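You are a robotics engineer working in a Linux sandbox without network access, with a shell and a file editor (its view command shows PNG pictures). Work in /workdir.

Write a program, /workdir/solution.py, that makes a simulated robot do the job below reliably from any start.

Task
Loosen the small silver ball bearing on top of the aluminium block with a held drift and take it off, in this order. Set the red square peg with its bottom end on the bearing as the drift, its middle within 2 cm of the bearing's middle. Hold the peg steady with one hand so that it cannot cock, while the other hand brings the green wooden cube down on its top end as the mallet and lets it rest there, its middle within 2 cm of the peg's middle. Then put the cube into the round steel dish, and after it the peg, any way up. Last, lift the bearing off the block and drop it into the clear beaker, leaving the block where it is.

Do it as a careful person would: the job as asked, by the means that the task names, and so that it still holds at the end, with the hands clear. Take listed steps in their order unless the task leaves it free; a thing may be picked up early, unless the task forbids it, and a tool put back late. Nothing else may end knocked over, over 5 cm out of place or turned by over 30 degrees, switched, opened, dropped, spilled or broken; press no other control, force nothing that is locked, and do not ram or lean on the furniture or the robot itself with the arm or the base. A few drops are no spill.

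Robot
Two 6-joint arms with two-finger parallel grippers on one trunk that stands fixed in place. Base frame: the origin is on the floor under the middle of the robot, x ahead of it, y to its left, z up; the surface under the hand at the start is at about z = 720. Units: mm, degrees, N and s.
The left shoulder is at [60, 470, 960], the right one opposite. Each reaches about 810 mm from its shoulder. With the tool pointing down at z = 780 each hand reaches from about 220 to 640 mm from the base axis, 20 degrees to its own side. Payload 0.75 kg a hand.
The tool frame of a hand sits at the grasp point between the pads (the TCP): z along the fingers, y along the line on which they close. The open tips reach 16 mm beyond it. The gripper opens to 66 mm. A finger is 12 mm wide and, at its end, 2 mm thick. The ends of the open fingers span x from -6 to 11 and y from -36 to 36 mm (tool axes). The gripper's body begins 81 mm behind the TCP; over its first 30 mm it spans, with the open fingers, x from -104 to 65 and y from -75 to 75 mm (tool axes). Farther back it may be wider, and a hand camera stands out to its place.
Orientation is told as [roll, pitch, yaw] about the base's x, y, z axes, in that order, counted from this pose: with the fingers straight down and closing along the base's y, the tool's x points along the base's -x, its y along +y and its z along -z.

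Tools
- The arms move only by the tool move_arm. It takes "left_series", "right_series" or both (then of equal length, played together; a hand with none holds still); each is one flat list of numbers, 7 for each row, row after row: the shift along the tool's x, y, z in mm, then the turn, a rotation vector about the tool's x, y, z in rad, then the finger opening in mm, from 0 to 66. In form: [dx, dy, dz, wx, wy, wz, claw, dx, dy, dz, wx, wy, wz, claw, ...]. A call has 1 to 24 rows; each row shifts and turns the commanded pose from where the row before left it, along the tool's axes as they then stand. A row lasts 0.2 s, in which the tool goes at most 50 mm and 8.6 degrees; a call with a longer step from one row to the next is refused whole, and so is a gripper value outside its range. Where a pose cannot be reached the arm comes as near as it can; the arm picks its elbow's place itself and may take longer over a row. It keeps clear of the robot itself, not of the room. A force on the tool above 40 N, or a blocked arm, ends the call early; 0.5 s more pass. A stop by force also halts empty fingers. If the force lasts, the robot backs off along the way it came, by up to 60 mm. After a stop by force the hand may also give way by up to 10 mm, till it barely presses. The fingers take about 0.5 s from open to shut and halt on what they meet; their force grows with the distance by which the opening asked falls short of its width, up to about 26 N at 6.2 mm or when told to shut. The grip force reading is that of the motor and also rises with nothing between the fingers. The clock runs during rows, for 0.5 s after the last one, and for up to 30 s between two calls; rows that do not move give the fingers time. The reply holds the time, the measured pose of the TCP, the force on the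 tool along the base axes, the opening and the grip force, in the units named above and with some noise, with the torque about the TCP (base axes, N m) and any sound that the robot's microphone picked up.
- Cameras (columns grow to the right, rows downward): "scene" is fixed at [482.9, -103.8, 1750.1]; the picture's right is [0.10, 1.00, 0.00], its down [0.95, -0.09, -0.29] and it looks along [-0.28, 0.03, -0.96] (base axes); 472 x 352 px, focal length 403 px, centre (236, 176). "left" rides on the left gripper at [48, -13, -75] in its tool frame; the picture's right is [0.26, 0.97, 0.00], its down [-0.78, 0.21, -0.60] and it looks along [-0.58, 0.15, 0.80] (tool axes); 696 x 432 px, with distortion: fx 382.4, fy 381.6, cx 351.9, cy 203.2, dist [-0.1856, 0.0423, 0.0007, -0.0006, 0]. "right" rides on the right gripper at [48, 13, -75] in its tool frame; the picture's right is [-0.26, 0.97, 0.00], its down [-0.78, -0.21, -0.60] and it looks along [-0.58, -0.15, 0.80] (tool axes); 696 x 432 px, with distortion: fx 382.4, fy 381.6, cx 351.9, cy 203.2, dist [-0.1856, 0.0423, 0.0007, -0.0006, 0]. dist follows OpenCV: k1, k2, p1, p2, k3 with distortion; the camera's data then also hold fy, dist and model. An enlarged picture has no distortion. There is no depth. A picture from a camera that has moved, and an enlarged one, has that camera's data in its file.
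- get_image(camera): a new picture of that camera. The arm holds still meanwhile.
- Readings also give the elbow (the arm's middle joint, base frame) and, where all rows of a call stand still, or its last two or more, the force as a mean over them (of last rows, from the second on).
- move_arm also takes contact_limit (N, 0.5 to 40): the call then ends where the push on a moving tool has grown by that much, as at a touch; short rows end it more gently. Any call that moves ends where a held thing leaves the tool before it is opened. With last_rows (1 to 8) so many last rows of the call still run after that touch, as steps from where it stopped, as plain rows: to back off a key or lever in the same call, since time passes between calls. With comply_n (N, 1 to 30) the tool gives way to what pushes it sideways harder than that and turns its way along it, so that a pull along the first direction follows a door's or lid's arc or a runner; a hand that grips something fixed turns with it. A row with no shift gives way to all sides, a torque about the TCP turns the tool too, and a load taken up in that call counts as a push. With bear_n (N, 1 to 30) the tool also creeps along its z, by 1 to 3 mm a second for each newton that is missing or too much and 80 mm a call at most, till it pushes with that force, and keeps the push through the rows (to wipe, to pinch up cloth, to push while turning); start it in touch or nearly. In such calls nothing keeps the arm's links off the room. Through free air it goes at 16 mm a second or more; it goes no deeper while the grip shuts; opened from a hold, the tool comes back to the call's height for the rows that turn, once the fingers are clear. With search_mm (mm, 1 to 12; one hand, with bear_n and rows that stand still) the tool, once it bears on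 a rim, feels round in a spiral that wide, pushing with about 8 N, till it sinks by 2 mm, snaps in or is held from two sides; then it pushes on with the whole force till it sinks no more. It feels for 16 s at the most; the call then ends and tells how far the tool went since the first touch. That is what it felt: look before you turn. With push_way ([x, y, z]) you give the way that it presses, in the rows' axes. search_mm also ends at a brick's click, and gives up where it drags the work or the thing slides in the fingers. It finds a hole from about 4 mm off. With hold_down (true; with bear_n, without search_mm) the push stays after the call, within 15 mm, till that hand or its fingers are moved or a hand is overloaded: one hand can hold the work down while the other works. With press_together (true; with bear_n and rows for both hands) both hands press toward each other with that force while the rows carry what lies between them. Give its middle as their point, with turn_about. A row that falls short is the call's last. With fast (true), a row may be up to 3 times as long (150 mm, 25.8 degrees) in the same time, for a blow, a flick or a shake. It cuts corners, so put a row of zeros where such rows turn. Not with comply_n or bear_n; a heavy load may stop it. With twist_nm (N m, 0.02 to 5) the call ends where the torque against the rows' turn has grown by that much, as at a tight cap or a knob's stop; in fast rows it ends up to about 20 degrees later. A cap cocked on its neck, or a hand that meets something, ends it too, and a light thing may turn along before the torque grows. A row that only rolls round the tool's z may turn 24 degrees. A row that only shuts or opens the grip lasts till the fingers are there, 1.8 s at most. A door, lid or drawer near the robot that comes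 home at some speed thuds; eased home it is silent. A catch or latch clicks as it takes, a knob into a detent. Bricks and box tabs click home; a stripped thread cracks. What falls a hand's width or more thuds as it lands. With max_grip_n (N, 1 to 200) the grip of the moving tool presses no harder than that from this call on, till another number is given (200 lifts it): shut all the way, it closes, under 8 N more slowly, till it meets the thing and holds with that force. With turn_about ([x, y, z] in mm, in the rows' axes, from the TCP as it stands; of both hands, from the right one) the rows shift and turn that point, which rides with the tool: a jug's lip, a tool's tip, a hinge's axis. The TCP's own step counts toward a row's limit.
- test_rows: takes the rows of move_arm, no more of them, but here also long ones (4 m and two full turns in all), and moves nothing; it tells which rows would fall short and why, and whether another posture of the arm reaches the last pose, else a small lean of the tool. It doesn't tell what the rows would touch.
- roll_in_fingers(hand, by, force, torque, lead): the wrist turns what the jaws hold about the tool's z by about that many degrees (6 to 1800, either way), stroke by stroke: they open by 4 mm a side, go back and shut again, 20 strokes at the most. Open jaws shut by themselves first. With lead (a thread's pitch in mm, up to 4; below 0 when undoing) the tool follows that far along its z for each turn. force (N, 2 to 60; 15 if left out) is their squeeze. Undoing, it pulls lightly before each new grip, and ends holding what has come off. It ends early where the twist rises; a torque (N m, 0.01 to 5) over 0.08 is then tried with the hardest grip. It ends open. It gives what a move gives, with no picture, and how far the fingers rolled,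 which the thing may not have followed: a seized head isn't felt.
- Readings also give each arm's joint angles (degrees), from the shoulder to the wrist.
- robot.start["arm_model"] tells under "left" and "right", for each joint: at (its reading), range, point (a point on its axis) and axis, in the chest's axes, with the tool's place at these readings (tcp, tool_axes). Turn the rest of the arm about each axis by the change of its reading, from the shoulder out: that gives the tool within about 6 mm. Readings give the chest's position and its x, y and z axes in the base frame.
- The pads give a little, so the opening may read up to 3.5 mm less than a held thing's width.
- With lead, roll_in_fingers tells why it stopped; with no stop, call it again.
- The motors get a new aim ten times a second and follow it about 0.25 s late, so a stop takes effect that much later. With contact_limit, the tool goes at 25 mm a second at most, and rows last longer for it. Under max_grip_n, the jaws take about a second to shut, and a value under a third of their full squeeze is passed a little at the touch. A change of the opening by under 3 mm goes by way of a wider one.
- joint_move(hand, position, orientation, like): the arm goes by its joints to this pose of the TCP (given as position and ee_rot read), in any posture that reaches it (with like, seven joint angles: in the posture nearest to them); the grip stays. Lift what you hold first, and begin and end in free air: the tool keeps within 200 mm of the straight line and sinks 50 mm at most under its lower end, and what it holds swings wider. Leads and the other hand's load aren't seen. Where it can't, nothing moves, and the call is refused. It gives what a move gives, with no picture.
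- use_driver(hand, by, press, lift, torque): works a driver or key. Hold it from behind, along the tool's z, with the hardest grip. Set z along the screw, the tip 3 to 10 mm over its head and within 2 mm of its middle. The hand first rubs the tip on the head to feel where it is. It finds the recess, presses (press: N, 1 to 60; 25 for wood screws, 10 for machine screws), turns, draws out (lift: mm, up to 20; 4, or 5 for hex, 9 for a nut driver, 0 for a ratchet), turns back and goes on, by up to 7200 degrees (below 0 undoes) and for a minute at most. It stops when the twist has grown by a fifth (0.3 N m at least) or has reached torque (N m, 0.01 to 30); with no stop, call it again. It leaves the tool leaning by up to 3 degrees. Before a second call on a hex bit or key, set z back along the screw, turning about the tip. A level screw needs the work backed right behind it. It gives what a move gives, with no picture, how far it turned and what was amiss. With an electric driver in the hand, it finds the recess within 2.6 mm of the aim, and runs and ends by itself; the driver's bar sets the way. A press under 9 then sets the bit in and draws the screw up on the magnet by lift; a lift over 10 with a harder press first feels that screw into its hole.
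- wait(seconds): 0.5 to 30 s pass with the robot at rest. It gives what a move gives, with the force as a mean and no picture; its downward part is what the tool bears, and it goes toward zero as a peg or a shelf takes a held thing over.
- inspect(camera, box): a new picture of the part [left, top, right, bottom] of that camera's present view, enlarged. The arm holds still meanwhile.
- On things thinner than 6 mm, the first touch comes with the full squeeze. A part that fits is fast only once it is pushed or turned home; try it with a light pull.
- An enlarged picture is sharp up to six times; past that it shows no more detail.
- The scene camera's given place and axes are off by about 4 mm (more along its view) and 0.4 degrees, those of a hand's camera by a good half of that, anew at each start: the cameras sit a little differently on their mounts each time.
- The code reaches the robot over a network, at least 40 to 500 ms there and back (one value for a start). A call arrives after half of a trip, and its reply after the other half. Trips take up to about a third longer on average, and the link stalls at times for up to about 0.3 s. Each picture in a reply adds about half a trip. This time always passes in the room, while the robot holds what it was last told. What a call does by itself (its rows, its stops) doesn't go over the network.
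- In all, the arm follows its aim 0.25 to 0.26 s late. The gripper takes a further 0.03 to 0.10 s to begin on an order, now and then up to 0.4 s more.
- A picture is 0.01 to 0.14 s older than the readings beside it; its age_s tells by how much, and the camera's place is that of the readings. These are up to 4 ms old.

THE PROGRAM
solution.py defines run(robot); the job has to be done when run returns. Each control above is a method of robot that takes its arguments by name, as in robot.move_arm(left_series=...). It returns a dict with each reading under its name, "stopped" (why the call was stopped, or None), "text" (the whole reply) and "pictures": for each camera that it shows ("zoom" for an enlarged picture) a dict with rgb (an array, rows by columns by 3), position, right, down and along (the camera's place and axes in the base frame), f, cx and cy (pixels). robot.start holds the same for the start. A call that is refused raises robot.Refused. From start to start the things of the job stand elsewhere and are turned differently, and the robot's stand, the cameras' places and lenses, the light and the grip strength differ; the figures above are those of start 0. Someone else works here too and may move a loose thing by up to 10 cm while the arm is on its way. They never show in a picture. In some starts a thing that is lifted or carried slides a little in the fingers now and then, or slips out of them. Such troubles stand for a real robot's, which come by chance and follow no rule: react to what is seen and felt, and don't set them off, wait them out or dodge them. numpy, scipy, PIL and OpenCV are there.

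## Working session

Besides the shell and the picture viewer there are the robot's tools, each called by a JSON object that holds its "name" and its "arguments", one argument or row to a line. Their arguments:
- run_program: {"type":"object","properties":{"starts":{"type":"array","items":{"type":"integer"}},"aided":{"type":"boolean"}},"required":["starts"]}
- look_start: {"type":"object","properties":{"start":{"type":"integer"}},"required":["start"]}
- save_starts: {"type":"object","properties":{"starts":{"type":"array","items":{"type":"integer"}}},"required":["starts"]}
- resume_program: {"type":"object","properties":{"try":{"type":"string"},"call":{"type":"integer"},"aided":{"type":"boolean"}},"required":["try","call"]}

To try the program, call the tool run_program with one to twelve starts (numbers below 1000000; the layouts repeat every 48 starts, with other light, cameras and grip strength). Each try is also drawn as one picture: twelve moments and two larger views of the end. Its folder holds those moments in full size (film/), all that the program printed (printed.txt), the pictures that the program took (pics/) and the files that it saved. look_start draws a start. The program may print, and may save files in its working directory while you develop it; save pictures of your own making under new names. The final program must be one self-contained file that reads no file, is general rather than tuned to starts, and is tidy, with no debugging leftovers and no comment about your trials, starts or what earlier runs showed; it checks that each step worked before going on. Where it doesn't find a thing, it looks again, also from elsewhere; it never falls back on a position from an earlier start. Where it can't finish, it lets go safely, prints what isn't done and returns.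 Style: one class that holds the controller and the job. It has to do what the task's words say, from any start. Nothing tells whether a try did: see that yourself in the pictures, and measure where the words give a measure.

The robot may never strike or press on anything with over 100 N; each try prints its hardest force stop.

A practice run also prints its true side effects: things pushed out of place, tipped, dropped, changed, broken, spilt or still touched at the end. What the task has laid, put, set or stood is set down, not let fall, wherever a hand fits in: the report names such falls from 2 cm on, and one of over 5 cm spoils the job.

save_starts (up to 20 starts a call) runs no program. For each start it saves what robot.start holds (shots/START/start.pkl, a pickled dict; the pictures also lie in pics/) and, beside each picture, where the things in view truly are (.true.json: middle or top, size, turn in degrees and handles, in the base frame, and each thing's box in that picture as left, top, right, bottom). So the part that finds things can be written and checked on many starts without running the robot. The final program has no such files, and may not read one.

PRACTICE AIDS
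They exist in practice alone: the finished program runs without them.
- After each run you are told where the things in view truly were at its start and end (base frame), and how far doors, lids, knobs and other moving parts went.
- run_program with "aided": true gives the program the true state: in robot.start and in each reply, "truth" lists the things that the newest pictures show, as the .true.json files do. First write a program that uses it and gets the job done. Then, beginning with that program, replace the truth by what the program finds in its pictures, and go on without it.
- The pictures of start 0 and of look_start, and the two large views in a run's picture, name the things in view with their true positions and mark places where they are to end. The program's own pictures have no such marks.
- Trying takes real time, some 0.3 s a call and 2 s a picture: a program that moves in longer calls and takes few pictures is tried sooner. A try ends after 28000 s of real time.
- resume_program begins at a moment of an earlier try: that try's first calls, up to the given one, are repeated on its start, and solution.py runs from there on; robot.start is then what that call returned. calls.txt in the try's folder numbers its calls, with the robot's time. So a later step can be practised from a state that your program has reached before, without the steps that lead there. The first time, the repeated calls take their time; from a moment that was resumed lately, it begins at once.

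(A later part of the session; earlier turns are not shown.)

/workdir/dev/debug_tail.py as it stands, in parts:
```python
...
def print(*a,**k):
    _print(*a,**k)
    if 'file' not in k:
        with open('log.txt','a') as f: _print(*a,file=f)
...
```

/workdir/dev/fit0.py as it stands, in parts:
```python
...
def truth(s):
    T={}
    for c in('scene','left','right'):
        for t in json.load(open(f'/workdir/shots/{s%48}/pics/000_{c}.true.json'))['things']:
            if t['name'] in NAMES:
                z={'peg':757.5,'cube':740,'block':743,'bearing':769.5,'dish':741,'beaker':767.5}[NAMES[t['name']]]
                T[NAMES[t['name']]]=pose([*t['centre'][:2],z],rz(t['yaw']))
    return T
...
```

View /workdir/dev/m.png

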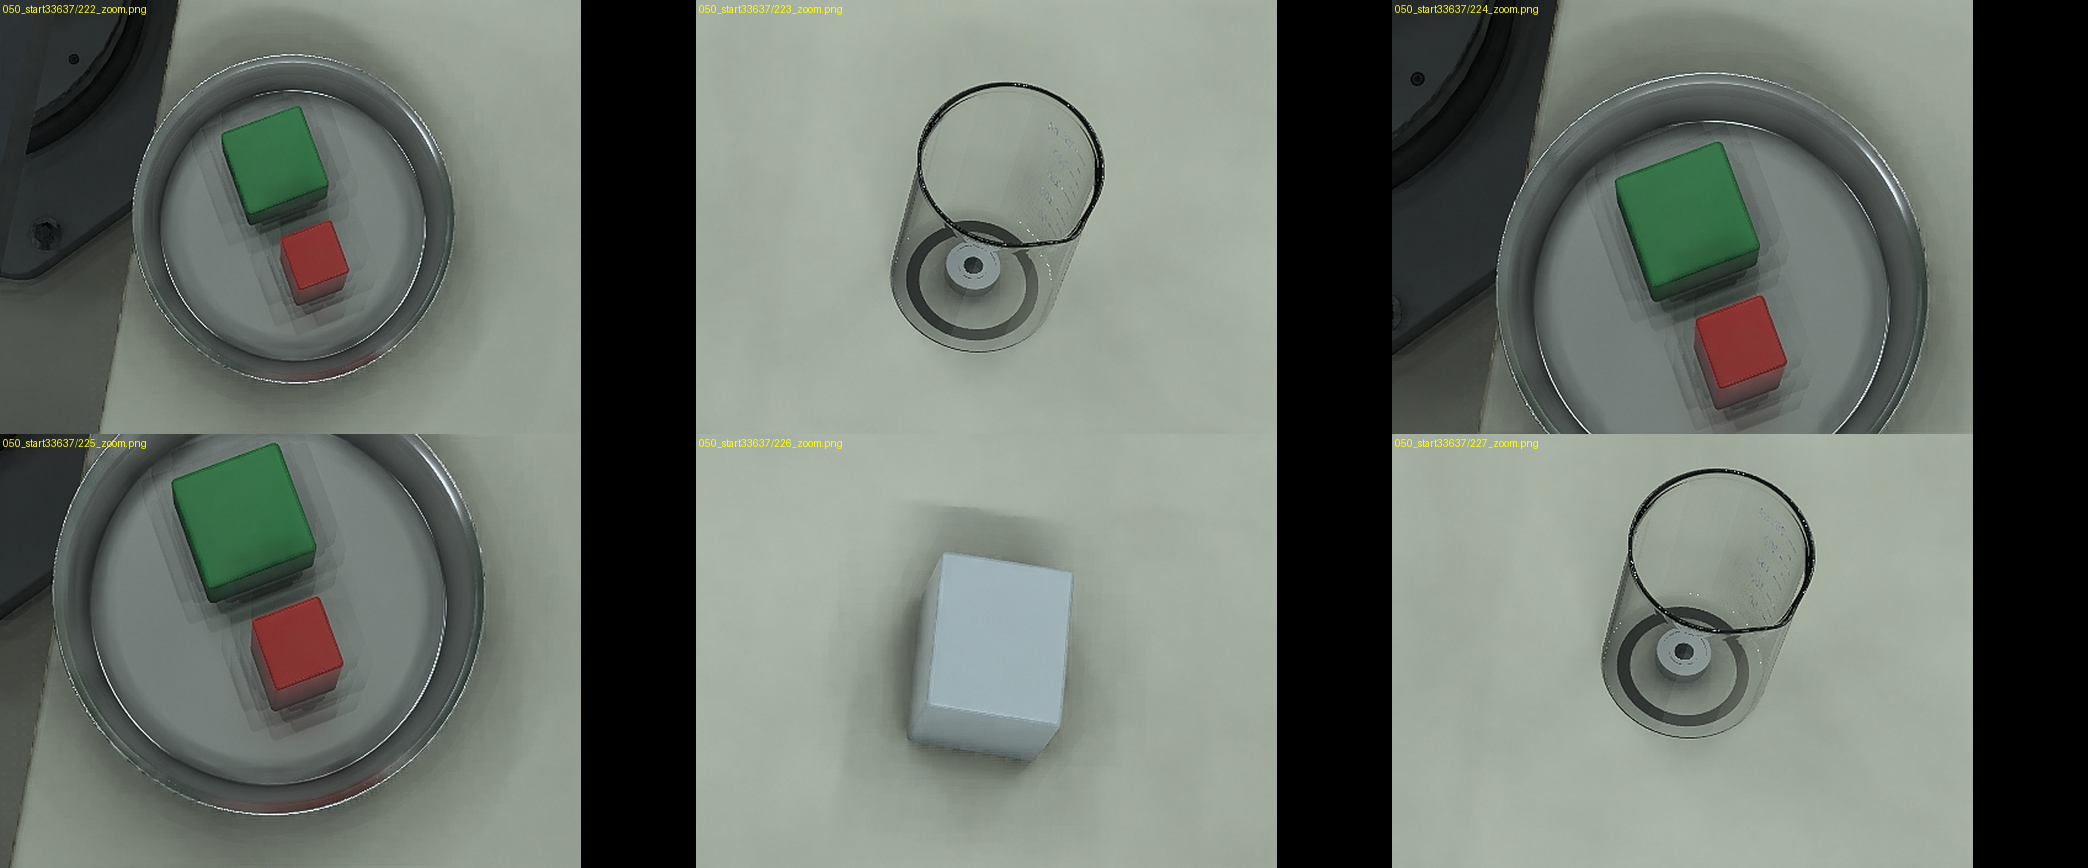

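View /workdir/runs/050_start33633/film.png

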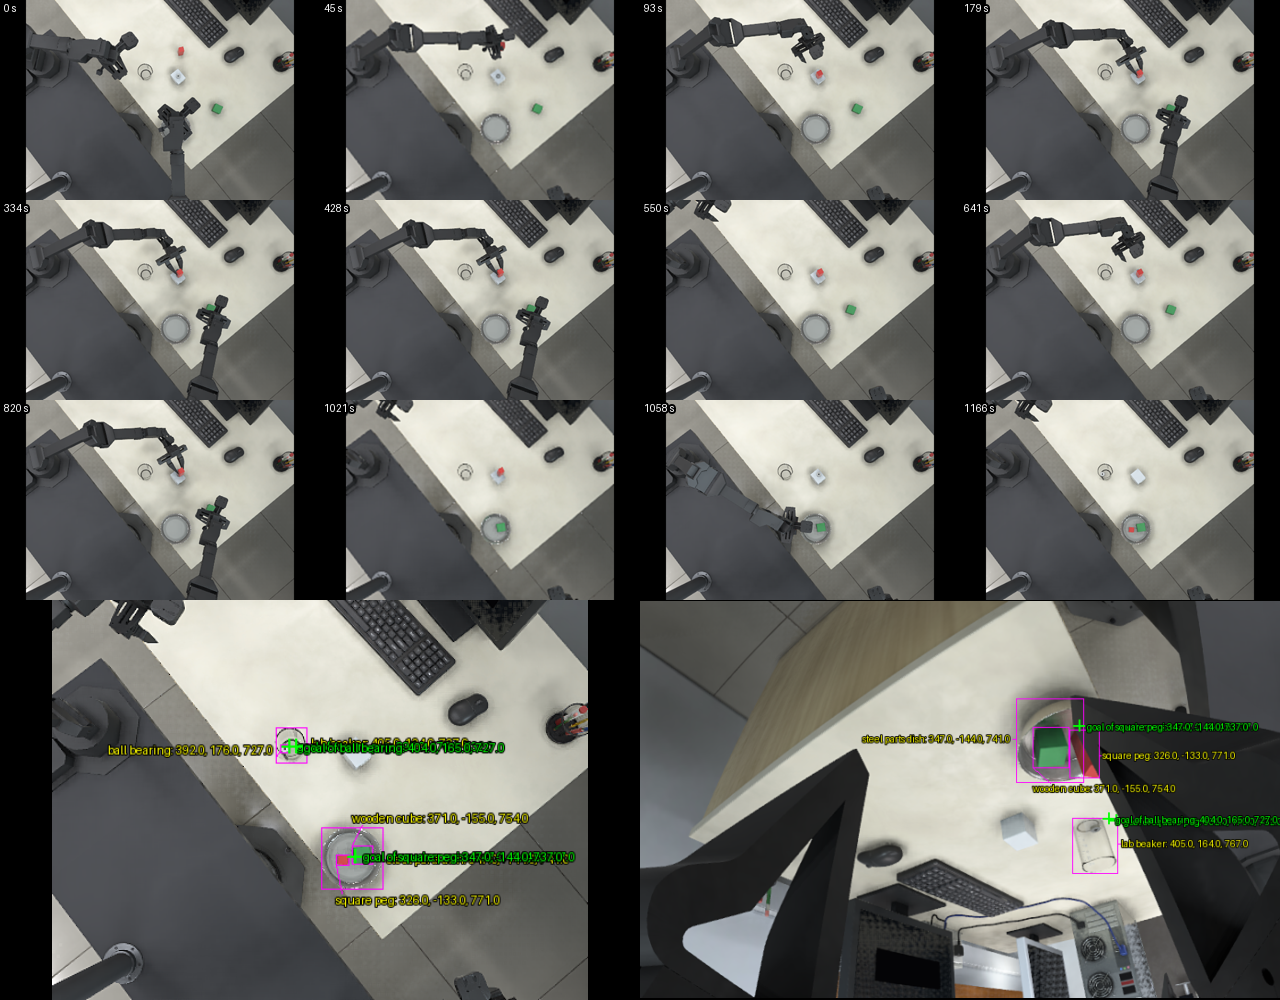

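```bash
cd /workdir; cat dev/debug_tail.py; cat dev/resume_tail.py; cat dev/replay.py; cat dev/plan_all.txt | cut -c1-220; cat dev/tfar.py; cat dev/t33.py
```

```text
# ======================================================= development wrapper
import time as _time, pickle as _pickle, traceback as _tb, copy as _copy
np.set_printoptions(precision=1, suppress=True, linewidth=200)
_NAMES={'square peg':'peg','wooden cube':'cube','aluminium block':'block','ball bearing':'bearing','steel parts dish':'dish','lab beaker':'beaker'}
LIMIT=450
class _Spy:
    def __init__(s,r): s._r=r; s.n=0; s.t=0; s.truth={}; s.start=r.start; s.Refused=r.Refused
    def __getattr__(s,k):
        f=getattr(s._r,k)
        def g(**kw):
            s.n+=1
            if s.n>LIMIT: raise KeyboardInterrupt('call limit')
            r=f(**kw); s.t=r.get('time_s',s.t); s.last=r
            if r.get('pictures'): s.truth={_NAMES[t['name']]:t for t in r.get('truth',[]) if t['name'] in _NAMES}
            if r.get('stopped'): print('   STOP',k,r['stopped'],r['text'][:300].replace('\n',' | '))
            return r
        return g
class Debug(Job):
    def __init__(s,robot):
        super().__init__(_Spy(robot)); s.states={}; s.notes=[]; s.canvas=None
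    def p(s,*a):
        with open('log.txt','a') as f: print(f'[{s.robot.n} {s.robot.t:.0f}s]',*a,file=f)
    def photograph(s,camera,box=None):
        v=super().photograph(camera,box); v.n=s.robot.n; v.canvas=v.rgb.copy(); s.view=v
        s.states[v.n]=_copy.deepcopy({k:getattr(s,k) for k in('q','width','load','holder','base','mean','cov','opening')}); s.states[v.n]['camera']=camera; s.states[v.n]['truth']=s.robot.truth
        return v
    def match(s,view,name,guesses,spread):
        f=super().match(view,name,guesses,spread); s.fit=f; return f
    def recognise(s,view,name,play=np.zeros(6),strict=False):
        s.fit=None; r=super().recognise(view,name,play,strict); f=s.fit
        if r is not None: s.notes.append(f"{name[:4]}{'' if r else '!'}"+(f" {f.quality:.2f}/{f.surprise:.0f}" if f else ''))
        if f and hasattr(view,'canvas'):
            for p in f.edges.pixels: cv2.circle(view.canvas,(int(p[0]*16),int(p[1]*16)),18,(0,255,255) if r else (255,0,255),-1,cv2.LINE_AA,4)
        return r
    def errs(s):
        o=''
        for n,t in s.robot.truth.items():
            if n in s.base and n in('peg','cube','bearing'): o+=f" {n[:2]}{(s.where(n)[:3,3]-t['centre']).round().astype(int)}"+(f"t{t['tilt']}" if t.get('tilt') else '')
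        return o
    def look(s,hand,aim=None):
        s.notes=[]; r=super().look(hand,aim); s.p('look',hand[0],aim or '','|',', '.join(s.notes),'|',s.errs(), ('grip '+str(s.estimate(s.load[hand])[:3,3])+str(Rotation.from_matrix(s.estimate(s.load[hand])[:3,:3]).as_euler('zxy',degrees=True)[2:])) if s.load[hand] else '')
        im=s.view.canvas; cv2.putText(im,f'{s.view.n} {hand[0]} {aim or ""}',(5,425),0,.8,(255,255,0),2); cv2.imwrite(f'look_{s.view.n:03d}.jpg',im[...,::-1]); return r
    def work(s):
        try: super().work()
        except (ValueError,LookupError): s.p(_tb.format_exc()); raise
    def glance(s):
        s.notes=[]
        try: super().glance()
        finally:
            if '!' in ''.join(s.notes): s.p('glance',', '.join(s.notes))
    def find(s,camera,name):
        s.ex=[]; r=super().find(camera,name); s.p('find',camera,name,r and s.where(name)[:3,3],s.ex); return r
    def share(s,a,b):
        floor = np.concatenate([ring_outline(radius, -40, 4 * radius, PLAIN)[0] for radius in range(3, 31, 3)])
        floor = apply(inverse(s.eye('scene')) @ s.where('beaker'), floor)
        d=np.abs(colours(a,floor,3)-colours(b,floor,3)).max(1); return f'{np.mean(d>.08):.3f} med {np.median(d):.3f}'
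    def beaker_floor(s):
        v=super().beaker_floor()
        if s.empty_beaker: s.p('beaker change',s.share(v,s.empty_beaker))
        return v
    def examine(s,camera,name,point):
        f=super().examine(camera,name,point); s.ex.append(round(float(f.quality),2) if f else 0); return f
    def reach(s,hand,T,within=1.2):
        n=s.robot.n; super().reach(hand,T,within); d=difference(s.tool(hand),T)
        if s.robot.n-n>2 or abs(d[2])>2: s.p('  reach',s.robot.n-n,d[:3])
    def lower(s,hand,T):
        n=s.robot.n
        try: super().lower(hand,T)
        finally: s.p('  lower',s.robot.n-n,difference(s.tool(hand),T),s.robot.last.get(hand+'_ft_force'))
    def grasp(s,hand,name,T):
        s.p('GRASP',hand,name,T[:3,3],f'tilt {np.degrees(np.arctan2(-T[2,0],-T[2,2])):.0f} q',s.solve(hand,T).round())
        super().grasp(hand,name,T); s.p('  width',s.width[hand],'force',s.robot.last[hand+'_grasp_force'])
    def put(s,hand,target):
        s.p('PUT',hand,s.load[hand],target); n=s.load[hand]; super().put(hand,target)
        if target in SIZE: s.p('  off',s.where(n)[:3,3]-s.where(target)[:3,3],{k:(t['centre'],t.get('tilt')) for k,t in s.robot.truth.items() if k in(n,target)})
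_print=print
def print(*a,**k):
    _print(*a,**k)
    if 'file' not in k:
        with open('log.txt','a') as f: _print(*a,file=f)
def run(robot):
    j=Debug(robot); t0=_time.process_time()
    try: j.run()
    except (Exception,KeyboardInterrupt) as e: j.p(_tb.format_exc()); print('CRASH',repr(e)[:150])
    j.p('cpu',round(_time.process_time()-t0),'offsets',j.mean[j.slot['left','joints']],j.mean[j.slot['right','joints']])
    _pickle.dump(j.states,open('states.pkl','wb'))

_run=run
class _Proxy:
    def __init__(s,r):
        s._r=r; st=dict(r.wait(seconds=0.5)); st['pictures']={c:r.get_image(camera=c)['pictures'][c] for c in('scene','left','right')}; s.start=st
    def __getattr__(s,k): return getattr(s._r,k)
def run(robot): _run(_Proxy(robot))
import sys,pickle,json,glob,re,copy,os; sys.path[:0]=['/workdir','/workdir/dev']
from job import *
from PIL import Image
np.set_printoptions(precision=1,suppress=True,linewidth=200)
def pictures(d):
    S=pickle.load(open(d+'/states.pkl','rb')); fs=sorted(glob.glob(d+'/pics/*.json'),key=lambda f:int(os.path.basename(f).split('_')[0])); fs=[f for f in fs if not os.path.basename(f).startswith('000') and 'true' not in f]
    assert len(fs)==len(S),(len(fs),len(S))
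    return [(n,S[n],f) for n,f in zip(sorted(S),fs)]
def load(f):
    j=json.load(open(f)); j['rgb']=np.array(Image.open(f[:-4]+'png').convert('RGB')); return j
class Fake:
    Refused=KeyError
    def __init__(s,d):
        s.start=pickle.load(open('/workdir/shots/0/start.pkl','rb'))
        for c in('scene','left','right'): s.start['pictures'][c]=load(f'{d}/pics/000_{c}.json')
def restore(j,st):
    for k,v in st.items():
        if k not in('camera','truth'): setattr(j,k,copy.deepcopy(v))
def true_pose(name,t,belief):
    R=levelled(name,belief[:3,:3])
    if t.get('tilt') and name!='bearing': return None
    if name in BOXES:
        y0=np.degrees(np.arctan2(R[1,0],R[0,0])); per=180 if name=='block' else 90
        d=(t['yaw']-y0+per/2)%per-per/2
        if abs(d)>30: d=(d+45)%90-45
        R=turn(2,y0+d)
    c=np.array(t['centre'],float); c[2]=np.mean(t['foot_top_z'])
    return pose(c,R)
if __name__=='__main__':
  out=[]
  for d in sys.argv[2:]:
    j=Job(Fake(d)); last={}
    for n,st,f in pictures(d):
        h=st['camera']
        if h=='scene' or n>330: continue
        pic=load(f); view=j.view_of(h,pic); restore(j,st)
        lag=difference(j.camera_pose(pic),arm_chain(h,j.q[h])[0]@j.base[h,'mount'])
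        ms=[]
        for name in ['fingers']+j.standing():
            if name=='fingers' and (j.load[h] or j.holder==h): continue
            if name in WALL: continue
            T=j.tool(h) if name=='fingers' else j.where(name)
            g=inverse(j.eye(h))@T
            if g[2,3]<30: continue
            e=j.edges(view,name,g,j.eye(h),j.blockers(name,h))
            if e.share<.6 or e.count<14 or (name=='bearing' and e.scale<.9): continue
            sp=np.diag(np.square([2,2,3,.5,.5,.5] if name=='fingers' else [8,8,8,3,3,3]))
            fit=j.match(view,name,[g],sp)
            if not fit or fit.quality<.68: continue
            if name!='fingers':
                if name not in st['truth']: continue
                T=true_pose(name,st['truth'][name],T)
                if T is None: continue
            ms.append((name,fit.pose,fit.cov,T,fit.quality))
        out.append(dict(run=d,n=n,h=h,q=j.q[h],prev=last.get(h,j.q[h]),side=st.get('friction',{}).get(h),mount=j.base[h,'mount'],ms=ms,lag=lag,load=j.load[h],holder=j.holder==h)); last[h]=j.q[h]
  pickle.dump(out,open(sys.argv[1],'wb'))
0 pe:l45/47/0.0 >bea:l45/64/0.2 pe:l-60/30/0.3 cu:r5/22/0.0 >peg:r5/16/0.0 cu:r5/26/0.0 >dis:r5/10/0.0 pe:r5/41/0.0 >dis:r5/17/0.0 be:r5/64/0.0 >bea:r-0/7/0.0 d6 6.9m 44 78s [57. 36.] 
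1 pe:l30/44/0.1 >bea:l30/38/0.0 pe:l-65/17/0.4 cu:r25/38/0.0 >peg:r25/21/0.0 cu:r25/19/0.0 >dis:r25/11/0.0 pe:r25/40/0.0 >dis:r25/17/0.0 be:l20/26/0.2 >bea:l-0/7/0.0 d6 7.3m 45 52s [52. 46.] 
2 pe:l30/44/0.0 >bea:l30/96/0.0 pe:l-60/30/0.2 cu:r10/51/0.0 >peg:r10/16/0.0 cu:r10/20/0.0 >dis:r10/9/0.0 pe:r5/41/0.0 >dis:r5/17/0.0 be:r5/77/0.0 >bea:r10/7/0.0 d-0 6.9m 44 87s [59. 38.] 
3 pe:r5/24/0.0 >bea:r5/107/0.0 pe:l-65/17/0.9 cu:r10/34/0.0 >peg:r10/20/0.0 cu:r10/19/0.0 >dis:r10/9/0.0 pe:r5/41/0.0 >dis:r5/17/0.0 be:r5/77/0.0 >bea:r0/7/0.0 d6 6.6m 44 82s [60. 31.] 
4 pe:r35/41/1.0 >bea:r35/99/0.0 pe:l-60/30/0.2 cu:r10/51/0.0 >peg:r10/16/0.0 cu:r10/20/0.0 >dis:r10/9/0.0 pe:r5/41/0.0 >dis:r5/17/0.0 be:l25/68/0.1 >bea:l-0/7/0.0 d6 6.8m 44 63s [53. 28.] 
5 pe:r10/23/0.0 >bea:r10/67/0.0 pe:l-65/17/0.6 cu:r10/28/0.0 >peg:r10/20/0.0 cu:r10/24/0.0 >dis:r10/10/0.1 pe:r5/41/0.0 >dis:r5/17/0.0 be:l25/54/0.1 >bea:l-0/7/0.0 d6 7.2m 44 61s [59. 32.] 
6 pe:l20/35/0.0 >bea:l20/107/0.0 pe:l-60/30/0.2 cu:r20/49/0.0 >peg:r20/16/0.0 cu:r20/19/0.0 >dis:r20/10/0.0 pe:r15/40/0.0 >dis:r15/17/0.0 be:l15/74/0.0 >bea:l0/7/0.0 d6 6.7m 44 57s [58. 43.] 
7 cu:r0/25/0.2 >tab:r0/49/0.0 pe:l25/44/0.0 >bea:l25/99/0.0 pe:l-60/30/0.1 cu:r5/53/0.0 >peg:r5/16/0.0 cu:r5/26/0.0 >dis:r5/10/0.0 pe:r5/41/0.0 >dis:r5/17/0.0 be:l15/74/0.1 >bea:l0/7/0.0 d6 8.2m 52 69s [59. 37.] 
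8 pe:r20/33/0.1 >bea:r20/110/0.0 pe:l65/25/0.2 cu:r25/42/0.0 >peg:r25/15/0.0 cu:r25/15/0.0 >dis:r25/11/0.0 pe:r5/41/0.0 >dis:r5/17/0.0 be:l15/74/0.1 >bea:l0/7/0.0 d6 7.2m 44 64s [59. 35.] 
9 pe:l35/38/0.0 >bea:l35/57/0.1 pe:l-60/15/0.2 cu:r10/51/0.0 >peg:r10/16/0.0 cu:r10/20/0.0 >dis:r10/9/0.0 pe:r5/41/0.0 >dis:r5/14/0.0 be:l25/31/0.1 >bea:l-0/7/0.0 d6 7.2m 45 61s [56. 37.] 
10 pe:l40/41/0.2 >bea:l40/79/0.1 pe:l-65/17/0.5 cu:r15/49/0.0 >peg:r15/21/0.0 cu:r15/19/0.0 >dis:r15/10/0.0 pe:r15/40/0.0 >dis:r15/17/0.0 be:l30/64/0.4 >bea:l-0/6/0.0 d6 7.3m 44 52s [56. 31.] 
11 pe:l30/4/0.2 >bea:l30/110/0.6 pe:l-65/17/0.8 cu:r20/46/0.1 >peg:r20/19/0.0 cu:r20/19/0.0 >dis:r20/10/0.0 pe:r15/40/0.0 >dis:r15/17/0.0 be:l30/65/0.4 >bea:l0/6/0.0 d6 7.3m 44 45s [50. 29.] 
12 pe:l30/44/0.0 >bea:l30/52/0.0 pe:l-60/30/0.5 cu:r10/25/0.0 >peg:r10/16/0.0 cu:r10/20/0.0 >dis:r10/9/0.0 pe:r5/41/0.0 >dis:r5/17/0.0 be:r10/63/0.0 >bea:r10/7/0.0 d0 7.1m 44 71s [53. 34.] 
13 pe:l25/22/0.0 >bea:l25/103/0.0 pe:l-60/30/0.3 cu:r25/48/0.0 >peg:r25/16/0.0 cu:r25/19/0.0 >dis:r25/11/0.0 pe:r30/39/0.0 >dis:r30/17/0.0 be:l20/72/0.2 >bea:l0/7/0.0 d6 7.2m 44 51s [58. 36.] 
14 pe:l30/43/0.0 >bea:l30/85/0.0 pe:l-60/30/0.3 cu:r25/48/0.0 >peg:r25/16/0.0 cu:r25/19/0.0 >dis:r25/11/0.0 pe:r25/40/0.0 >dis:r25/17/0.0 be:l20/68/0.2 >bea:l0/7/0.0 d6 7.0m 44 52s [59. 34.] 
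15 cu:r5/48/0.0 >tab:r5/56/0.0 pe:r5/18/0.0 >bea:r5/108/0.0 pe:l-60/30/0.2 cu:r15/50/0.0 >peg:r15/16/0.0 cu:r15/17/0.0 >dis:r15/10/0.0 pe:r5/41/0.0 >dis:r5/17/0.0 be:l25/68/0.1 >bea:l0/7/0.0 d6 8.1m 54 60s [52. 37.] 
16 pe:l20/44/0.0 >bea:l20/112/0.0 pe:l-60/30/0.2 cu:r20/21/0.0 >peg:r20/16/0.0 cu:r20/19/0.0 >dis:r20/10/0.0 pe:r15/40/0.0 >dis:r15/17/0.0 be:l15/74/0.0 >bea:l-0/7/0.0 d6 6.6m 44 59s [58. 38.] 
17 pe:r20/43/0.0 >bea:r20/112/0.0 pe:l-60/30/0.3 cu:r15/48/0.0 >peg:r15/16/0.0 cu:r15/20/0.0 >dis:r15/10/0.0 pe:r15/40/0.0 >dis:r15/17/0.0 be:l30/65/0.4 >bea:l-0/6/0.0 d6 6.9m 44 51s [56. 33.] 
18 pe:l35/45/1.0 >bea:l35/82/0.3 pe:l-65/17/0.5 cu:r15/50/0.0 >peg:r15/20/0.0 cu:r15/19/0.0 >dis:r15/10/0.0 pe:r15/40/0.0 >dis:r15/17/0.0 be:l30/65/0.4 >bea:l-0/6/0.0 d6 7.3m 45 48s [55. 22.] 
19 pe:r30/38/0.3 >bea:r30/44/0.0 pe:l-60/30/0.3 cu:r5/53/0.0 >peg:r5/16/0.0 cu:r5/26/0.0 >dis:r5/10/0.0 pe:r0/41/0.0 >dis:r0/17/0.0 be:r5/59/0.0 >bea:r-0/7/0.0 d6 6.6m 44 86s [56. 35.] 
20 pe:l25/44/0.1 >bea:l25/100/0.0 pe:l-60/30/0.3 cu:r25/26/0.0 >peg:r25/16/0.0 cu:r25/19/0.0 >dis:r25/11/0.0 pe:r30/39/0.0 >dis:r30/17/0.0 be:l20/72/0.2 >bea:l-0/7/0.0 d6 7.3m 44 55s [58. 36.] 
21 pe:l45/19/1.3 >bea:l45/82/0.2 pe:l-60/30/0.3 cu:r15/49/0.0 >peg:r15/16/0.0 cu:r15/20/0.0 >dis:r15/10/0.0 pe:r15/40/0.0 >dis:r15/17/0.0 be:l30/65/0.4 >bea:l-0/6/0.0 d6 7.0m 45 48s [52. 33.] 
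22 pe:l30/44/0.0 >bea:l30/74/0.0 pe:l-60/28/0.2 cu:r5/53/0.0 >peg:r5/16/0.0 cu:r5/26/0.0 >dis:r5/10/0.1 pe:r10/40/0.0 >dis:r10/17/0.0 be:l25/46/0.1 >bea:l-0/7/0.0 d6 6.9m 44 55s [58. 35.] 
23 pe:r5/40/0.0 >bea:r5/78/0.0 pe:l-60/30/0.3 cu:r5/53/0.0 >peg:r5/16/0.0 cu:r5/26/0.0 >dis:r5/10/0.0 pe:r5/41/0.0 >dis:r5/17/0.0 be:l25/68/0.4 >bea:l-0/7/0.0 d6 6.7m 44 63s [55. 33.] 
24 pe:l30/44/0.0 >bea:l30/72/0.0 pe:l-60/30/0.2 cu:r10/50/0.0 >peg:r10/16/0.0 cu:r10/20/0.0 >dis:r10/9/0.0 pe:r5/41/0.0 >dis:r5/17/0.0 be:l25/65/0.1 >bea:l-0/7/0.0 d6 6.7m 44 74s [59. 35.] 
25 pe:r10/44/0.0 >bea:r10/59/0.0 pe:l-60/30/0.2 cu:r10/51/0.0 >peg:r10/16/0.0 cu:r10/20/0.0 >dis:r10/9/0.0 pe:r5/41/0.0 >dis:r5/17/0.0 be:l25/50/0.1 >bea:l0/7/0.0 d6 6.8m 44 96s [63. 37.] 
26 pe:l40/46/0.0 >bea:l40/56/0.1 pe:l-65/17/0.5 cu:r25/32/0.0 >peg:r25/19/0.0 cu:r25/19/0.0 >dis:r25/11/0.0 pe:r15/40/0.0 >dis:r15/17/0.0 be:l30/31/0.4 >bea:l-0/6/0.0 d6 7.5m 44 53s [56. 33.] 
27 pe:l35/45/1.0 >bea:l35/58/0.3 pe:l65/19/1.2 cu:r-15/46/0.0 >peg:r-15/14/0.0 cu:r-15/14/0.0 >dis:r-15/10/0.0 pe:r5/41/0.0 >dis:r5/17/0.0 be:r10/76/0.0 >bea:r10/7/0.0 d0 7.7m 44 70s [52. 21.] 
28 pe:l30/44/0.0 >bea:l30/104/0.0 pe:l-60/30/0.2 cu:r5/30/0.0 >peg:r5/16/0.0 cu:r5/26/0.0 >dis:r5/10/0.0 pe:r5/41/0.0 >dis:r5/17/0.0 be:l25/68/0.1 >bea:l-0/7/0.0 d6 6.8m 44 51s [58. 35.] 
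29 pe:l30/44/0.1 >bea:l30/67/0.0 pe:l-60/30/0.2 cu:r10/51/0.0 >peg:r10/16/0.0 cu:r10/20/0.0 >dis:r10/9/0.0 pe:r5/41/0.0 >dis:r5/17/0.0 be:r5/64/0.0 >bea:r0/5/0.0 d12 6.9m 44 77s [57. 36.] 
30 pe:l40/46/0.0 >bea:l40/92/0.1 pe:l-65/17/0.5 cu:r15/48/0.0 >peg:r15/20/0.0 cu:r15/19/0.0 >dis:r15/10/0.0 pe:r15/40/0.0 >dis:r15/17/0.0 be:r15/74/0.0 >bea:r10/7/0.0 d0 7.4m 45 63s [60. 35.] 
31 pe:l30/44/0.1 >bea:l30/93/0.0 pe:l-60/30/0.2 cu:r10/50/0.0 >peg:r10/16/0.0 cu:r10/20/0.0 >dis:r10/9/0.0 pe:r5/41/0.0 >dis:r5/17/0.0 be:r10/76/0.0 >bea:r10/7/0.0 d-0 7.0m 44 85s [59. 33.] 
32 cu:r20/11/0.2 >tab:r20/54/0.0 pe:l30/44/0.0 >bea:l30/67/0.0 pe:l-65/17/0.4 cu:r25/48/0.0 >peg:r25/21/0.0 cu:r25/19/0.0 >dis:r25/11/0.0 pe:r25/40/0.0 >dis:r25/17/0.0 be:l20/54/0.2 >bea:l0/7/0.0 d6 8.3m 52 55s [59. 33.]
33 pe:l30/42/0.2 >bea:l30/68/0.0 pe:l65/19/0.7 cu:r20/48/0.0 2.6m 16 11s [58. 30.] the right hand cannot bring the cube to the peg
34 pe:l30/44/0.1 >bea:l30/38/0.0 pe:l-65/17/0.4 cu:r25/21/0.6 >peg:r25/21/0.0 cu:r25/19/0.0 >dis:r25/11/0.0 pe:r25/36/0.0 >dis:r25/17/0.0 be:l20/16/0.2 >bea:l0/7/0.0 d6 7.3m 46 43s [54. 39.] 
35 cu:r15/12/0.2 >tab:r15/64/0.0 pe:r30/37/0.2 >bea:r30/107/0.0 pe:l-65/17/0.9 cu:r10/51/0.0 >peg:r10/21/0.0 cu:r10/19/0.0 >dis:r10/9/0.0 pe:r5/41/0.0 >dis:r5/17/0.0 be:r10/76/0.0 >bea:r40/10/0.2 d-8 8.2m 53 46s [60. 29.
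36 pe:l30/44/0.0 >bea:l30/79/0.0 pe:l-60/30/0.2 cu:r10/19/0.4 >peg:r10/16/0.0 cu:r10/20/0.0 >dis:r10/9/0.0 pe:r5/41/0.0 >dis:r5/17/0.0 be:r10/76/0.0 >bea:r10/7/0.0 d-0 7.0m 44 77s [57. 37.] 
37 pe:l30/37/0.0 >bea:l30/79/0.0 pe:l-60/24/0.3 cu:r25/40/0.1 >peg:r25/16/0.0 cu:r25/19/0.0 >dis:r25/11/0.0 pe:r25/40/0.0 >dis:r25/17/0.0 be:l20/68/0.2 >bea:l0/7/0.0 d6 7.1m 45 45s [54. 32.] 
38 pe:l30/44/0.0 >bea:l30/38/0.0 pe:l-60/30/0.5 cu:r10/29/0.0 >peg:r10/16/0.0 cu:r10/20/0.0 >dis:r10/9/0.0 pe:r5/41/0.0 >dis:r5/17/0.0 be:r5/38/0.0 >bea:r0/7/0.0 d6 7.0m 44 82s [55. 35.] 
39 pe:r25/13/0.0 >bea:r25/106/0.0 pe:l-60/30/0.3 cu:r25/40/0.0 >peg:r25/16/0.0 cu:r25/19/0.0 >dis:r25/11/0.0 pe:r25/40/0.0 >dis:r25/17/0.0 be:l20/72/0.2 >bea:l-0/7/0.0 d6 7.3m 44 50s [58. 37.] 
40 pe:l30/44/0.0 >bea:l30/64/0.0 pe:l-65/17/0.3 cu:r25/44/0.0 >peg:r25/21/0.0 cu:r25/19/0.0 >dis:r25/11/0.0 pe:r30/39/0.0 >dis:r30/17/0.0 be:l20/34/0.2 >bea:l-0/7/0.0 d6 7.0m 44 52s [59. 39.] 
41 pe:r20/19/0.4 >bea:r20/115/0.0 pe:l-65/17/1.2 cu:r10/51/0.0 >peg:r10/20/0.0 cu:r10/19/0.0 >dis:r10/9/0.0 pe:r5/41/0.0 >dis:r5/17/0.0 be:r10/76/0.0 >bea:r40/10/0.0 d-8 7.3m 44 46s [54. 34.] 
42 pe:l30/44/0.1 >bea:l30/50/0.0 pe:l-60/30/0.2 cu:r10/37/0.0 >peg:r10/16/0.0 cu:r10/20/0.0 >dis:r10/9/0.0 pe:r5/41/0.0 >dis:r5/17/0.0 be:l25/36/0.1 >bea:l-0/7/0.0 d6 7.0m 44 55s [59. 37.] 
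43 pe:l30/39/0.0 >bea:l30/107/0.0 pe:l-60/30/0.3 cu:r25/48/0.0 >peg:r25/16/0.0 cu:r25/19/0.0 >dis:r25/11/0.0 pe:r25/40/0.0 >dis:r25/17/0.0 be:l20/72/0.2 >bea:l0/7/0.0 d6 7.1m 44 44s [59. 38.] 
44 pe:l30/44/0.0 >bea:l30/45/0.0 pe:l-55/10/0.2 cu:r25/40/0.0 >peg:r25/13/0.0 cu:r25/15/0.0 >dis:r25/11/0.0 pe:r25/40/0.0 >dis:r25/17/0.0 be:l20/30/0.3 >bea:l0/7/0.0 d6 7.1m 45 38s [53. 40.] 
45 pe:r15/42/0.0 >bea:r15/72/0.0 pe:l-60/30/0.2 cu:r10/37/0.0 >peg:r10/16/0.0 cu:r10/20/0.0 >dis:r10/9/0.0 pe:r5/41/0.0 >dis:r5/17/0.0 be:l25/68/0.1 >bea:l0/7/0.0 d6 6.7m 44 49s [63. 37.] 
46 pe:l30/44/0.0 >bea:l30/77/0.0 pe:l-60/30/0.2 cu:r10/51/0.0 >peg:r10/16/0.0 cu:r10/20/0.0 >dis:r10/9/0.0 pe:r5/41/0.0 >dis:r5/17/0.0 be:l25/66/0.1 >bea:l-0/7/0.0 d6 6.8m 44 58s [59. 35.] 
47 pe:r20/19/0.0 >bea:r20/97/0.0 pe:l-60/30/0.2 cu:r10/51/0.0 >peg:r10/16/0.0 cu:r10/20/0.0 >dis:r10/9/0.0 pe:r5/41/0.0 >dis:r5/17/0.0 be:l25/68/0.1 >bea:l-0/7/0.0 d6 6.8m 44 58s [59. 37.] 
from tplan import *
def edit(tr):
    tr['peg']=pose(np.array([542.,-107,732]),turn(2,YAW)@turn(1,90))
    tr['cube']=pose(np.array([353.,-274,754]),turn(2,-60))
for YAW in (-158,-68):
    j=make(11,edit); j.clear_view(); j.struck=True; j.mallet='right'
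    for h in HANDS:
        t,c=j.rate_grasps(h,'peg',j.where('peg')); q=j.solve(h,t)
        print(YAW,h,np.isfinite(c).sum(),np.isfinite(strain(q)).sum(),np.nanmax(np.append(q[:,2],0)))
print({n:j.where(n)[:3,3] for n in SIZE})
import sys; sys.path[:0]=['/workdir','/workdir/dev']
from tplan import *
np.set_printoptions(precision=1)
j=make(int(sys.argv[1]))
for h in HANDS: j.swing(h,arm_joints(h,lookout(h)))
j.lay_cube_ready(); j.transfer('peg','bearing'); 
print(j.rate_holds(j.where('peg'),8)[1]); j.hold_peg()
T=j.where('cube'); t,c=j.rate_grasps('right','cube',T); g=j.goals('cube','peg')
for k in np.argsort(c):
    tl=round(np.degrees(np.arctan2(-t[k,2,0],-t[k,2,2])))
    if tl>=25: print(tl,t[k,:3,2],t[k,:3,3],c[k].round(1),j.rate_goals('right','cube',inverse(t[k])@T,'peg',g)[1].min())
```

```bash
cd /workdir/dev; export OMP_NUM_THREADS=1 OPENBLAS_NUM_THREADS=1; nproc; (python3 tplan.py "[33]" &  python3 t33.py 33; wait); python3 - <<'E'
import sys; sys.path[:0]=['/workdir','/workdir/dev']
from fit0 import truth
import numpy as np
np.set_printoptions(precision=0,suppress=True,linewidth=200)
for k in range(48):
    t=truth(k); print(k,{n:t[n][:2,3].round().astype(int).tolist() for n in t if n!='bearing'})
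E
```

```text
1
[3.2 4.4 inf inf 4.7 7.  7.6 2.8]
25 [ 0.4  0.2 -0.9] [ 569.5 -199.2  747. ] 1.0 inf
25 [ 0.4  0.2 -0.9] [ 569.5 -199.2  756. ] 1.7 inf
30 [ 0.5  0.2 -0.9] [ 568.5 -199.6  746.8] 3.0 inf
30 [ 0.5  0.2 -0.9] [ 568.5 -199.6  755.8] 3.6 inf
30 [-0.5 -0.2 -0.9] [ 575.5 -196.4  746.8] inf inf
35 [-0.5 -0.2 -0.8] [ 576.5 -195.9  746.4] inf 4.511953883443269
40 [-0.6 -0.3 -0.8] [ 577.5 -195.4  745.9] inf 1.4523136090323496
25 [-0.4 -0.2 -0.9] [ 574.5 -196.8  747. ] inf inf
55 [-0.7 -0.3 -0.6] [ 580.1 -194.2  743.9] inf 1.017748127522252
45 [ 0.6  0.3 -0.7] [ 565.6 -201.   745.3] inf 0.960778680128999
40 [ 0.6  0.3 -0.8] [ 566.5 -200.6  745.9] inf 1.4523136090323427
35 [ 0.5  0.2 -0.8] [ 567.5 -200.1  746.4] inf 4.511953883443173
30 [-0.2  0.5 -0.9] [ 573.6 -201.5  746.8] inf inf
25 [-0.2  0.4 -0.9] [ 573.2 -200.5  747. ] inf inf
55 [-0.3  0.7 -0.6] [ 575.8 -206.1  743.9] inf 1.0177481275222535
35 [-0.2  0.5 -0.8] [ 574.1 -202.5  746.4] inf 4.511953883443233
40 [-0.3  0.6 -0.8] [ 574.6 -203.5  745.9] inf 1.4523136090323314
25 [ 0.2 -0.4 -0.9] [ 570.8 -195.5  747. ] inf inf
30 [ 0.2 -0.5 -0.9] [ 570.4 -194.5  746.8] inf inf
35 [ 0.2 -0.5 -0.8] [ 569.9 -193.5  746.4] inf 4.511953883443189
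40 [ 0.3 -0.6 -0.8] [ 569.4 -192.5  745.9] inf 1.4523136090323752
45 [-0.3  0.6 -0.7] [ 575.  -204.4  745.3] inf 0.9607786801290135
50 [-0.3  0.7 -0.6] [ 575.4 -205.3  744.7] inf 1.4019852805327817
55 [ 0.3 -0.7 -0.6] [ 568.2 -189.9  743.9] inf 1.0177481275222442
50 [ 0.3 -0.7 -0.6] [ 568.6 -190.7  744.7] inf 1.4019852805327289
45 [ 0.3 -0.6 -0.7] [ 569.  -191.6  745.3] inf 0.960778680129003
35 [ 0.5  0.2 -0.8] [ 567.5 -200.1  755.4] inf 4.81821562329761
40 [ 0.6  0.3 -0.8] [ 566.5 -200.6  754.9] inf 1.5557530566030633
45 [ 0.6  0.3 -0.7] [ 565.6 -201.   754.3] inf 0.9074302030925885
50 [ 0.7  0.3 -0.6] [ 564.7 -201.4  753.7] inf 1.1966397603350214
55 [ 0.7  0.3 -0.6] [ 563.9 -201.8  752.9] inf 0.9764431128156787
50 [-0.7 -0.3 -0.6] [ 579.3 -194.6  744.7] inf 1.4019852805327404
45 [-0.6 -0.3 -0.7] [ 578.4 -195.   745.3] inf 0.9607786801290006
50 [ 0.7  0.3 -0.6] [ 564.7 -201.4  744.7] inf 1.4019852805327602
55 [ 0.7  0.3 -0.6] [ 563.9 -201.8  743.9] inf 1.0177481275222695
50 [-0.7 -0.3 -0.6] [ 579.3 -194.6  753.7] inf 1.1966397603350032
55 [-0.7 -0.3 -0.6] [ 580.1 -194.2  752.9] inf 0.9764431128156432
25 [-0.4 -0.2 -0.9] [ 574.5 -196.8  756. ] inf inf
30 [-0.5 -0.2 -0.9] [ 575.5 -196.4  755.8] inf inf
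35 [-0.5 -0.2 -0.8] [ 576.5 -195.9  755.4] inf 4.818215623297656
40 [-0.6 -0.3 -0.8] [ 577.5 -195.4  754.9] inf 1.555753056603013
45 [-0.6 -0.3 -0.7] [ 578.4 -195.   754.3] inf 0.9074302030925998
50 [-0.3  0.7 -0.6] [ 575.4 -205.3  753.7] inf 1.196639760335032
45 [-0.3  0.6 -0.7] [ 575.  -204.4  754.3] inf 0.907430203092599
40 [-0.3  0.6 -0.8] [ 574.6 -203.5  754.9] inf 1.55575305660305
35 [-0.2  0.5 -0.8] [ 574.1 -202.5  755.4] inf 4.818215623297634
30 [-0.2  0.5 -0.9] [ 573.6 -201.5  755.8] inf inf
25 [-0.2  0.4 -0.9] [ 573.2 -200.5  756. ] inf inf
55 [-0.3  0.7 -0.6] [ 575.8 -206.1  752.9] inf 0.9764431128156394
25 [ 0.2 -0.4 -0.9] [ 570.8 -195.5  756. ] inf inf
30 [ 0.2 -0.5 -0.9] [ 570.4 -194.5  755.8] inf inf
35 [ 0.2 -0.5 -0.8] [ 569.9 -193.5  755.4] inf 4.818215623297554
40 [ 0.3 -0.6 -0.8] [ 569.4 -192.5  754.9] inf 1.5557530566030722
45 [ 0.3 -0.6 -0.7] [ 569.  -191.6  754.3] inf 0.9074302030925916
50 [ 0.3 -0.7 -0.6] [ 568.6 -190.7  753.7] inf 1.1966397603350152
55 [ 0.3 -0.7 -0.6] [ 568.2 -189.9  752.9] inf 0.9764431128156134
33 pe:l30/42/0.2 >bea:l30/68/0.0 pe:l65/19/0.7 cu:r20/48/0.0 >tab:r20/42/0.0 cu:r40/24/0.1 >peg:r40/14/0.3 cu:r40/21/0.4 >dis:r40/12/0.0 pe:l35/39/0.0 >dis:l35/14/0.2 be:l20/35/0.1 >bea:l0/7/0.0 d6 9.0m 57 21s [51. 30.] Setback: the right hand cannot bring the cube to the peg.  
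0 {'peg': [329, 151], 'cube': [492, -194], 'dish': [346, -297], 'beaker': [265, -49], 'block': [420, -100]}
1 {'peg': [529, 158], 'cube': [573, -292], 'dish': [308, -146], 'beaker': [349, 30], 'block': [470, 0]}
2 {'peg': [363, 132], 'cube': [484, -209], 'dish': [276, -253], 'beaker': [246, 59], 'block': [420, -50]}
3 {'peg': [394, -60], 'cube': [500, -338], 'dish': [353, -372], 'beaker': [288, -47], 'block': [470, -100]}
4 {'peg': [466, 81], 'cube': [474, -332], 'dish': [296, -232], 'beaker': [283, 204], 'block': [420, -50]}
5 {'peg': [310, 21], 'cube': [401, -190], 'dish': [271, -101], 'beaker': [410, 180], 'block': [420, -50]}
6 {'peg': [463, 65], 'cube': [435, -226], 'dish': [286, -146], 'beaker': [342, 237], 'block': [420, 0]}
7 {'peg': [495, 132], 'cube': [452, -83], 'dish': [331, -254], 'beaker': [216, 125], 'block': [370, -50]}
8 {'peg': [417, 28], 'cube': [499, -169], 'dish': [286, -264], 'beaker': [391, 145], 'block': [370, -50]}
9 {'peg': [493, 209], 'cube': [479, -346], 'dish': [260, -84], 'beaker': [341, 96], 'block': [420, -50]}
10 {'peg': [513, 36], 'cube': [484, -297], 'dish': [308, -103], 'beaker': [276, 154], 'block': [470, -50]}
11 {'peg': [545, 82], 'cube': [549, -220], 'dish': [364, -296], 'beaker': [447, 184], 'block': [470, -50]}
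12 {'peg': [436, 161], 'cube': [445, -196], 'dish': [295, -171], 'beaker': [306, 46], 'block': [420, -50]}
13 {'peg': [454, 120], 'cube': [493, -191], 'dish': [304, -217], 'beaker': [310, 132], 'block': [470, 0]}
14 {'peg': [339, 140], 'cube': [496, -194], 'dish': [301, -45], 'beaker': [308, 249], 'block': [470, 0]}
15 {'peg': [342, -3], 'cube': [424, -145], 'dish': [295, -263], 'beaker': [417, 150], 'block': [420, -50]}
16 {'peg': [461, 189], 'cube': [342, -149], 'dish': [271, -278], 'beaker': [318, 202], 'block': [420, 0]}
17 {'peg': [385, 41], 'cube': [508, -263], 'dish': [292, -213], 'beaker': [368, 159], 'block': [470, -50]}
18 {'peg': [568, 122], 'cube': [533, -204], 'dish': [330, -150], 'beaker': [342, 158], 'block': [470, -50]}
19 {'peg': [474, 14], 'cube': [418, -362], 'dish': [329, -225], 'beaker': [268, -61], 'block': [420, -100]}
20 {'peg': [549, 251], 'cube': [467, -219], 'dish': [304, -139], 'beaker': [279, 71], 'block': [470, 0]}
21 {'peg': [596, 75], 'cube': [483, -171], 'dish': [316, -286], 'beaker': [410, 224], 'block': [470, -50]}
22 {'peg': [404, 127], 'cube': [452, -279], 'dish': [270, -334], 'beaker': [312, 100], 'block': [420, -50]}
23 {'peg': [323, -30], 'cube': [498, -216], 'dish': [278, -241], 'beaker': [252, 150], 'block': [370, -100]}
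24 {'peg': [460, 97], 'cube': [524, -292], 'dish': [346, -194], 'beaker': [267, 110], 'block': [420, -50]}
25 {'peg': [321, 18], 'cube': [501, -342], 'dish': [303, -142], 'beaker': [236, 191], 'block': [420, -50]}
26 {'peg': [497, 205], 'cube': [509, -308], 'dish': [362, -255], 'beaker': [426, 106], 'block': [470, -50]}
27 {'peg': [548, 49], 'cube': [459, -356], 'dish': [312, -237], 'beaker': [330, 49], 'block': [420, -100]}
28 {'peg': [468, 187], 'cube': [450, -317], 'dish': [312, -238], 'beaker': [331, 196], 'block': [420, -50]}
29 {'peg': [495, 217], 'cube': [505, -218], 'dish': [307, -292], 'beaker': [279, 29], 'block': [420, -50]}
30 {'peg': [465, 141], 'cube': [561, -306], 'dish': [334, -272], 'beaker': [268, 55], 'block': [470, -50]}
31 {'peg': [526, 50], 'cube': [543, -253], 'dish': [278, -203], 'beaker': [252, 64], 'block': [420, -50]}
32 {'peg': [447, 203], 'cube': [531, -84], 'dish': [304, -149], 'beaker': [303, 73], 'block': [470, 0]}
33 {'peg': [613, 141], 'cube': [572, -198], 'dish': [347, -144], 'beaker': [405, 164], 'block': [520, 50]}
34 {'peg': [588, 153], 'cube': [588, -252], 'dish': [362, -140], 'beaker': [363, 34], 'block': [470, 0]}
35 {'peg': [478, 18], 'cube': [556, -130], 'dish': [294, -234], 'beaker': [302, 164], 'block': [470, -100]}
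36 {'peg': [417, 69], 'cube': [526, -106], 'dish': [308, -290], 'beaker': [258, 65], 'block': [420, -50]}
37 {'peg': [358, 83], 'cube': [564, -222], 'dish': [304, -237], 'beaker': [405, 167], 'block': [470, 0]}
38 {'peg': [373, 168], 'cube': [459, -361], 'dish': [306, -328], 'beaker': [307, 7], 'block': [420, -50]}
39 {'peg': [355, 71], 'cube': [550, -226], 'dish': [302, -128], 'beaker': [273, 123], 'block': [470, 0]}
40 {'peg': [436, 259], 'cube': [508, -307], 'dish': [309, -127], 'beaker': [323, 42], 'block': [470, 0]}
41 {'peg': [526, -68], 'cube': [555, -235], 'dish': [307, -249], 'beaker': [385, 116], 'block': [470, -100]}
42 {'peg': [478, 94], 'cube': [486, -177], 'dish': [287, -85], 'beaker': [250, 202], 'block': [420, -50]}
43 {'peg': [359, 67], 'cube': [547, -241], 'dish': [307, -285], 'beaker': [352, 194], 'block': [470, 0]}
44 {'peg': [444, 194], 'cube': [519, -190], 'dish': [323, -240], 'beaker': [391, 106], 'block': [470, 0]}
45 {'peg': [335, 37], 'cube': [477, -150], 'dish': [317, -251], 'beaker': [341, 166], 'block': [420, -50]}
46 {'peg': [422, 124], 'cube': [505, -358], 'dish': [278, -139], 'beaker': [258, 162], 'block': [420, -50]}
47 {'peg': [475, -32], 'cube': [468, -180], 'dish': [276, -177], 'beaker': [295, 160], 'block': [420, -50]}
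```

```bash
cd /workdir; cat runs/*/printed.txt | grep -v "job is done" | sed 's/(.*//' | sort | uniq -c | sort -rn | head -40; grep -l "block has been moved\|bearing has been moved" runs/*/printed.txt; ls runs | wc -l; df -h /workdir | tail -1
```

```text
     31 Traceback 
     31 Setback: no hand can get at the peg.
     28     ~~~~~~~~~^^
     28     try: j.run
     28     self.work
     28          ~~~~~^^
     24 TypeError: can't multiply sequence by non-int of type 'numpy.bool'
     24   File "solution.py", line 1704, in run
     24   File "solution.py", line 1609, in run
     24   File "solution.py", line 1571, in work
     24   File "solution.py", line 1491, in transfer
     24   File "solution.py", line 1431, in pick
     24   File "solution.py", line 1157, in choose_grasp
     24   File "solution.py", line 1073, in rate_grasps
     24   File "solution.py", line 1045, in touchable
     24     ~~~~~~~~~~~~~^^^^^^^^^^^^^^^^^^^^^
     24     tools, costs = self.rate_grasps
     24     self.transfer
     24     return 
     24     load, touch = 
     24     hand = self.pick
     24     choice = self.choose_grasp
     24              ~~~~~~~~~~~~~~~~~^^^^^^^^^^^^^^^^^^^^^
     24                    ~~~~~~~~~~~~~~~~^^^^^^^^^^^^^^^
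     24                              ~~~~~~~~~~~^~~~~~~~~~~~~~~~~~~~~~~~~~~~~~~~~~~~~~~~~~~~~~~~~~~~~~
     24                                                     ~~~~~~~~~~~~~~^^^^^^
     23 Setback: the right camera does not see the bearing in its place.
     19 Setback: injected drop.
     19 FAULT 
     15   File "<frozen runpy>", line 88, in _run_code
     15   File "<frozen runpy>", line 203, in _run_module_as_main
     15     got = runpy.run_path
     14 Setback: the right camera does not see the cube in its place.
     14 
     13 Setback: the peg could not be brought to the dish.
     12 Setback: no hand can get at the bearing.
     12 KeyError: 'left_gripper_width'
     12   File "solution.py", line 8, in run
     12     print
runs/020_start207/printed.txt
208
/dev/vda        252G  8.5G   73G  11% /
```

```bash
cd /workdir; grep -H "has been moved" runs/*/printed.txt | sed 's/printed.txt:Setback://' ; cat runs/020_start207/printed.txt; grep -h "block\|moved" runs/020_start207/log.txt | cut -c1-200 | head -20
```

```text
runs/012_start97/ the cube has been moved.
runs/013_start98/ the cube has been moved.
runs/015_start97/ the cube has been moved.
runs/018_start178/ the cube has been moved.
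runs/020_start207/ the block has been moved.
runs/021_start210/ the cube has been moved.
runs/026_start227/ the cube has been moved.
runs/027_start15603/ the cube has been moved.
runs/027_start9646/ the cube has been moved.
runs/029_start24011/ the peg has been moved.
runs/029_start24013/ the cube has been moved.
runs/032_start24009/ the cube has been moved.
runs/037_start28825/ the cube has been moved.
FAULT ('bearing', 'beaker', -0.8)
DROP at [409.8 -54.3 805.4]
Setback: injected drop.
Setback: the block has been moved.
The job is done.
[12 5s] find scene block [424.9 -56.5 743. ] [0.79]
[237 490s] find scene block [438.8 -57.5 743. ] [0.78]
Setback: the block has been moved.
```

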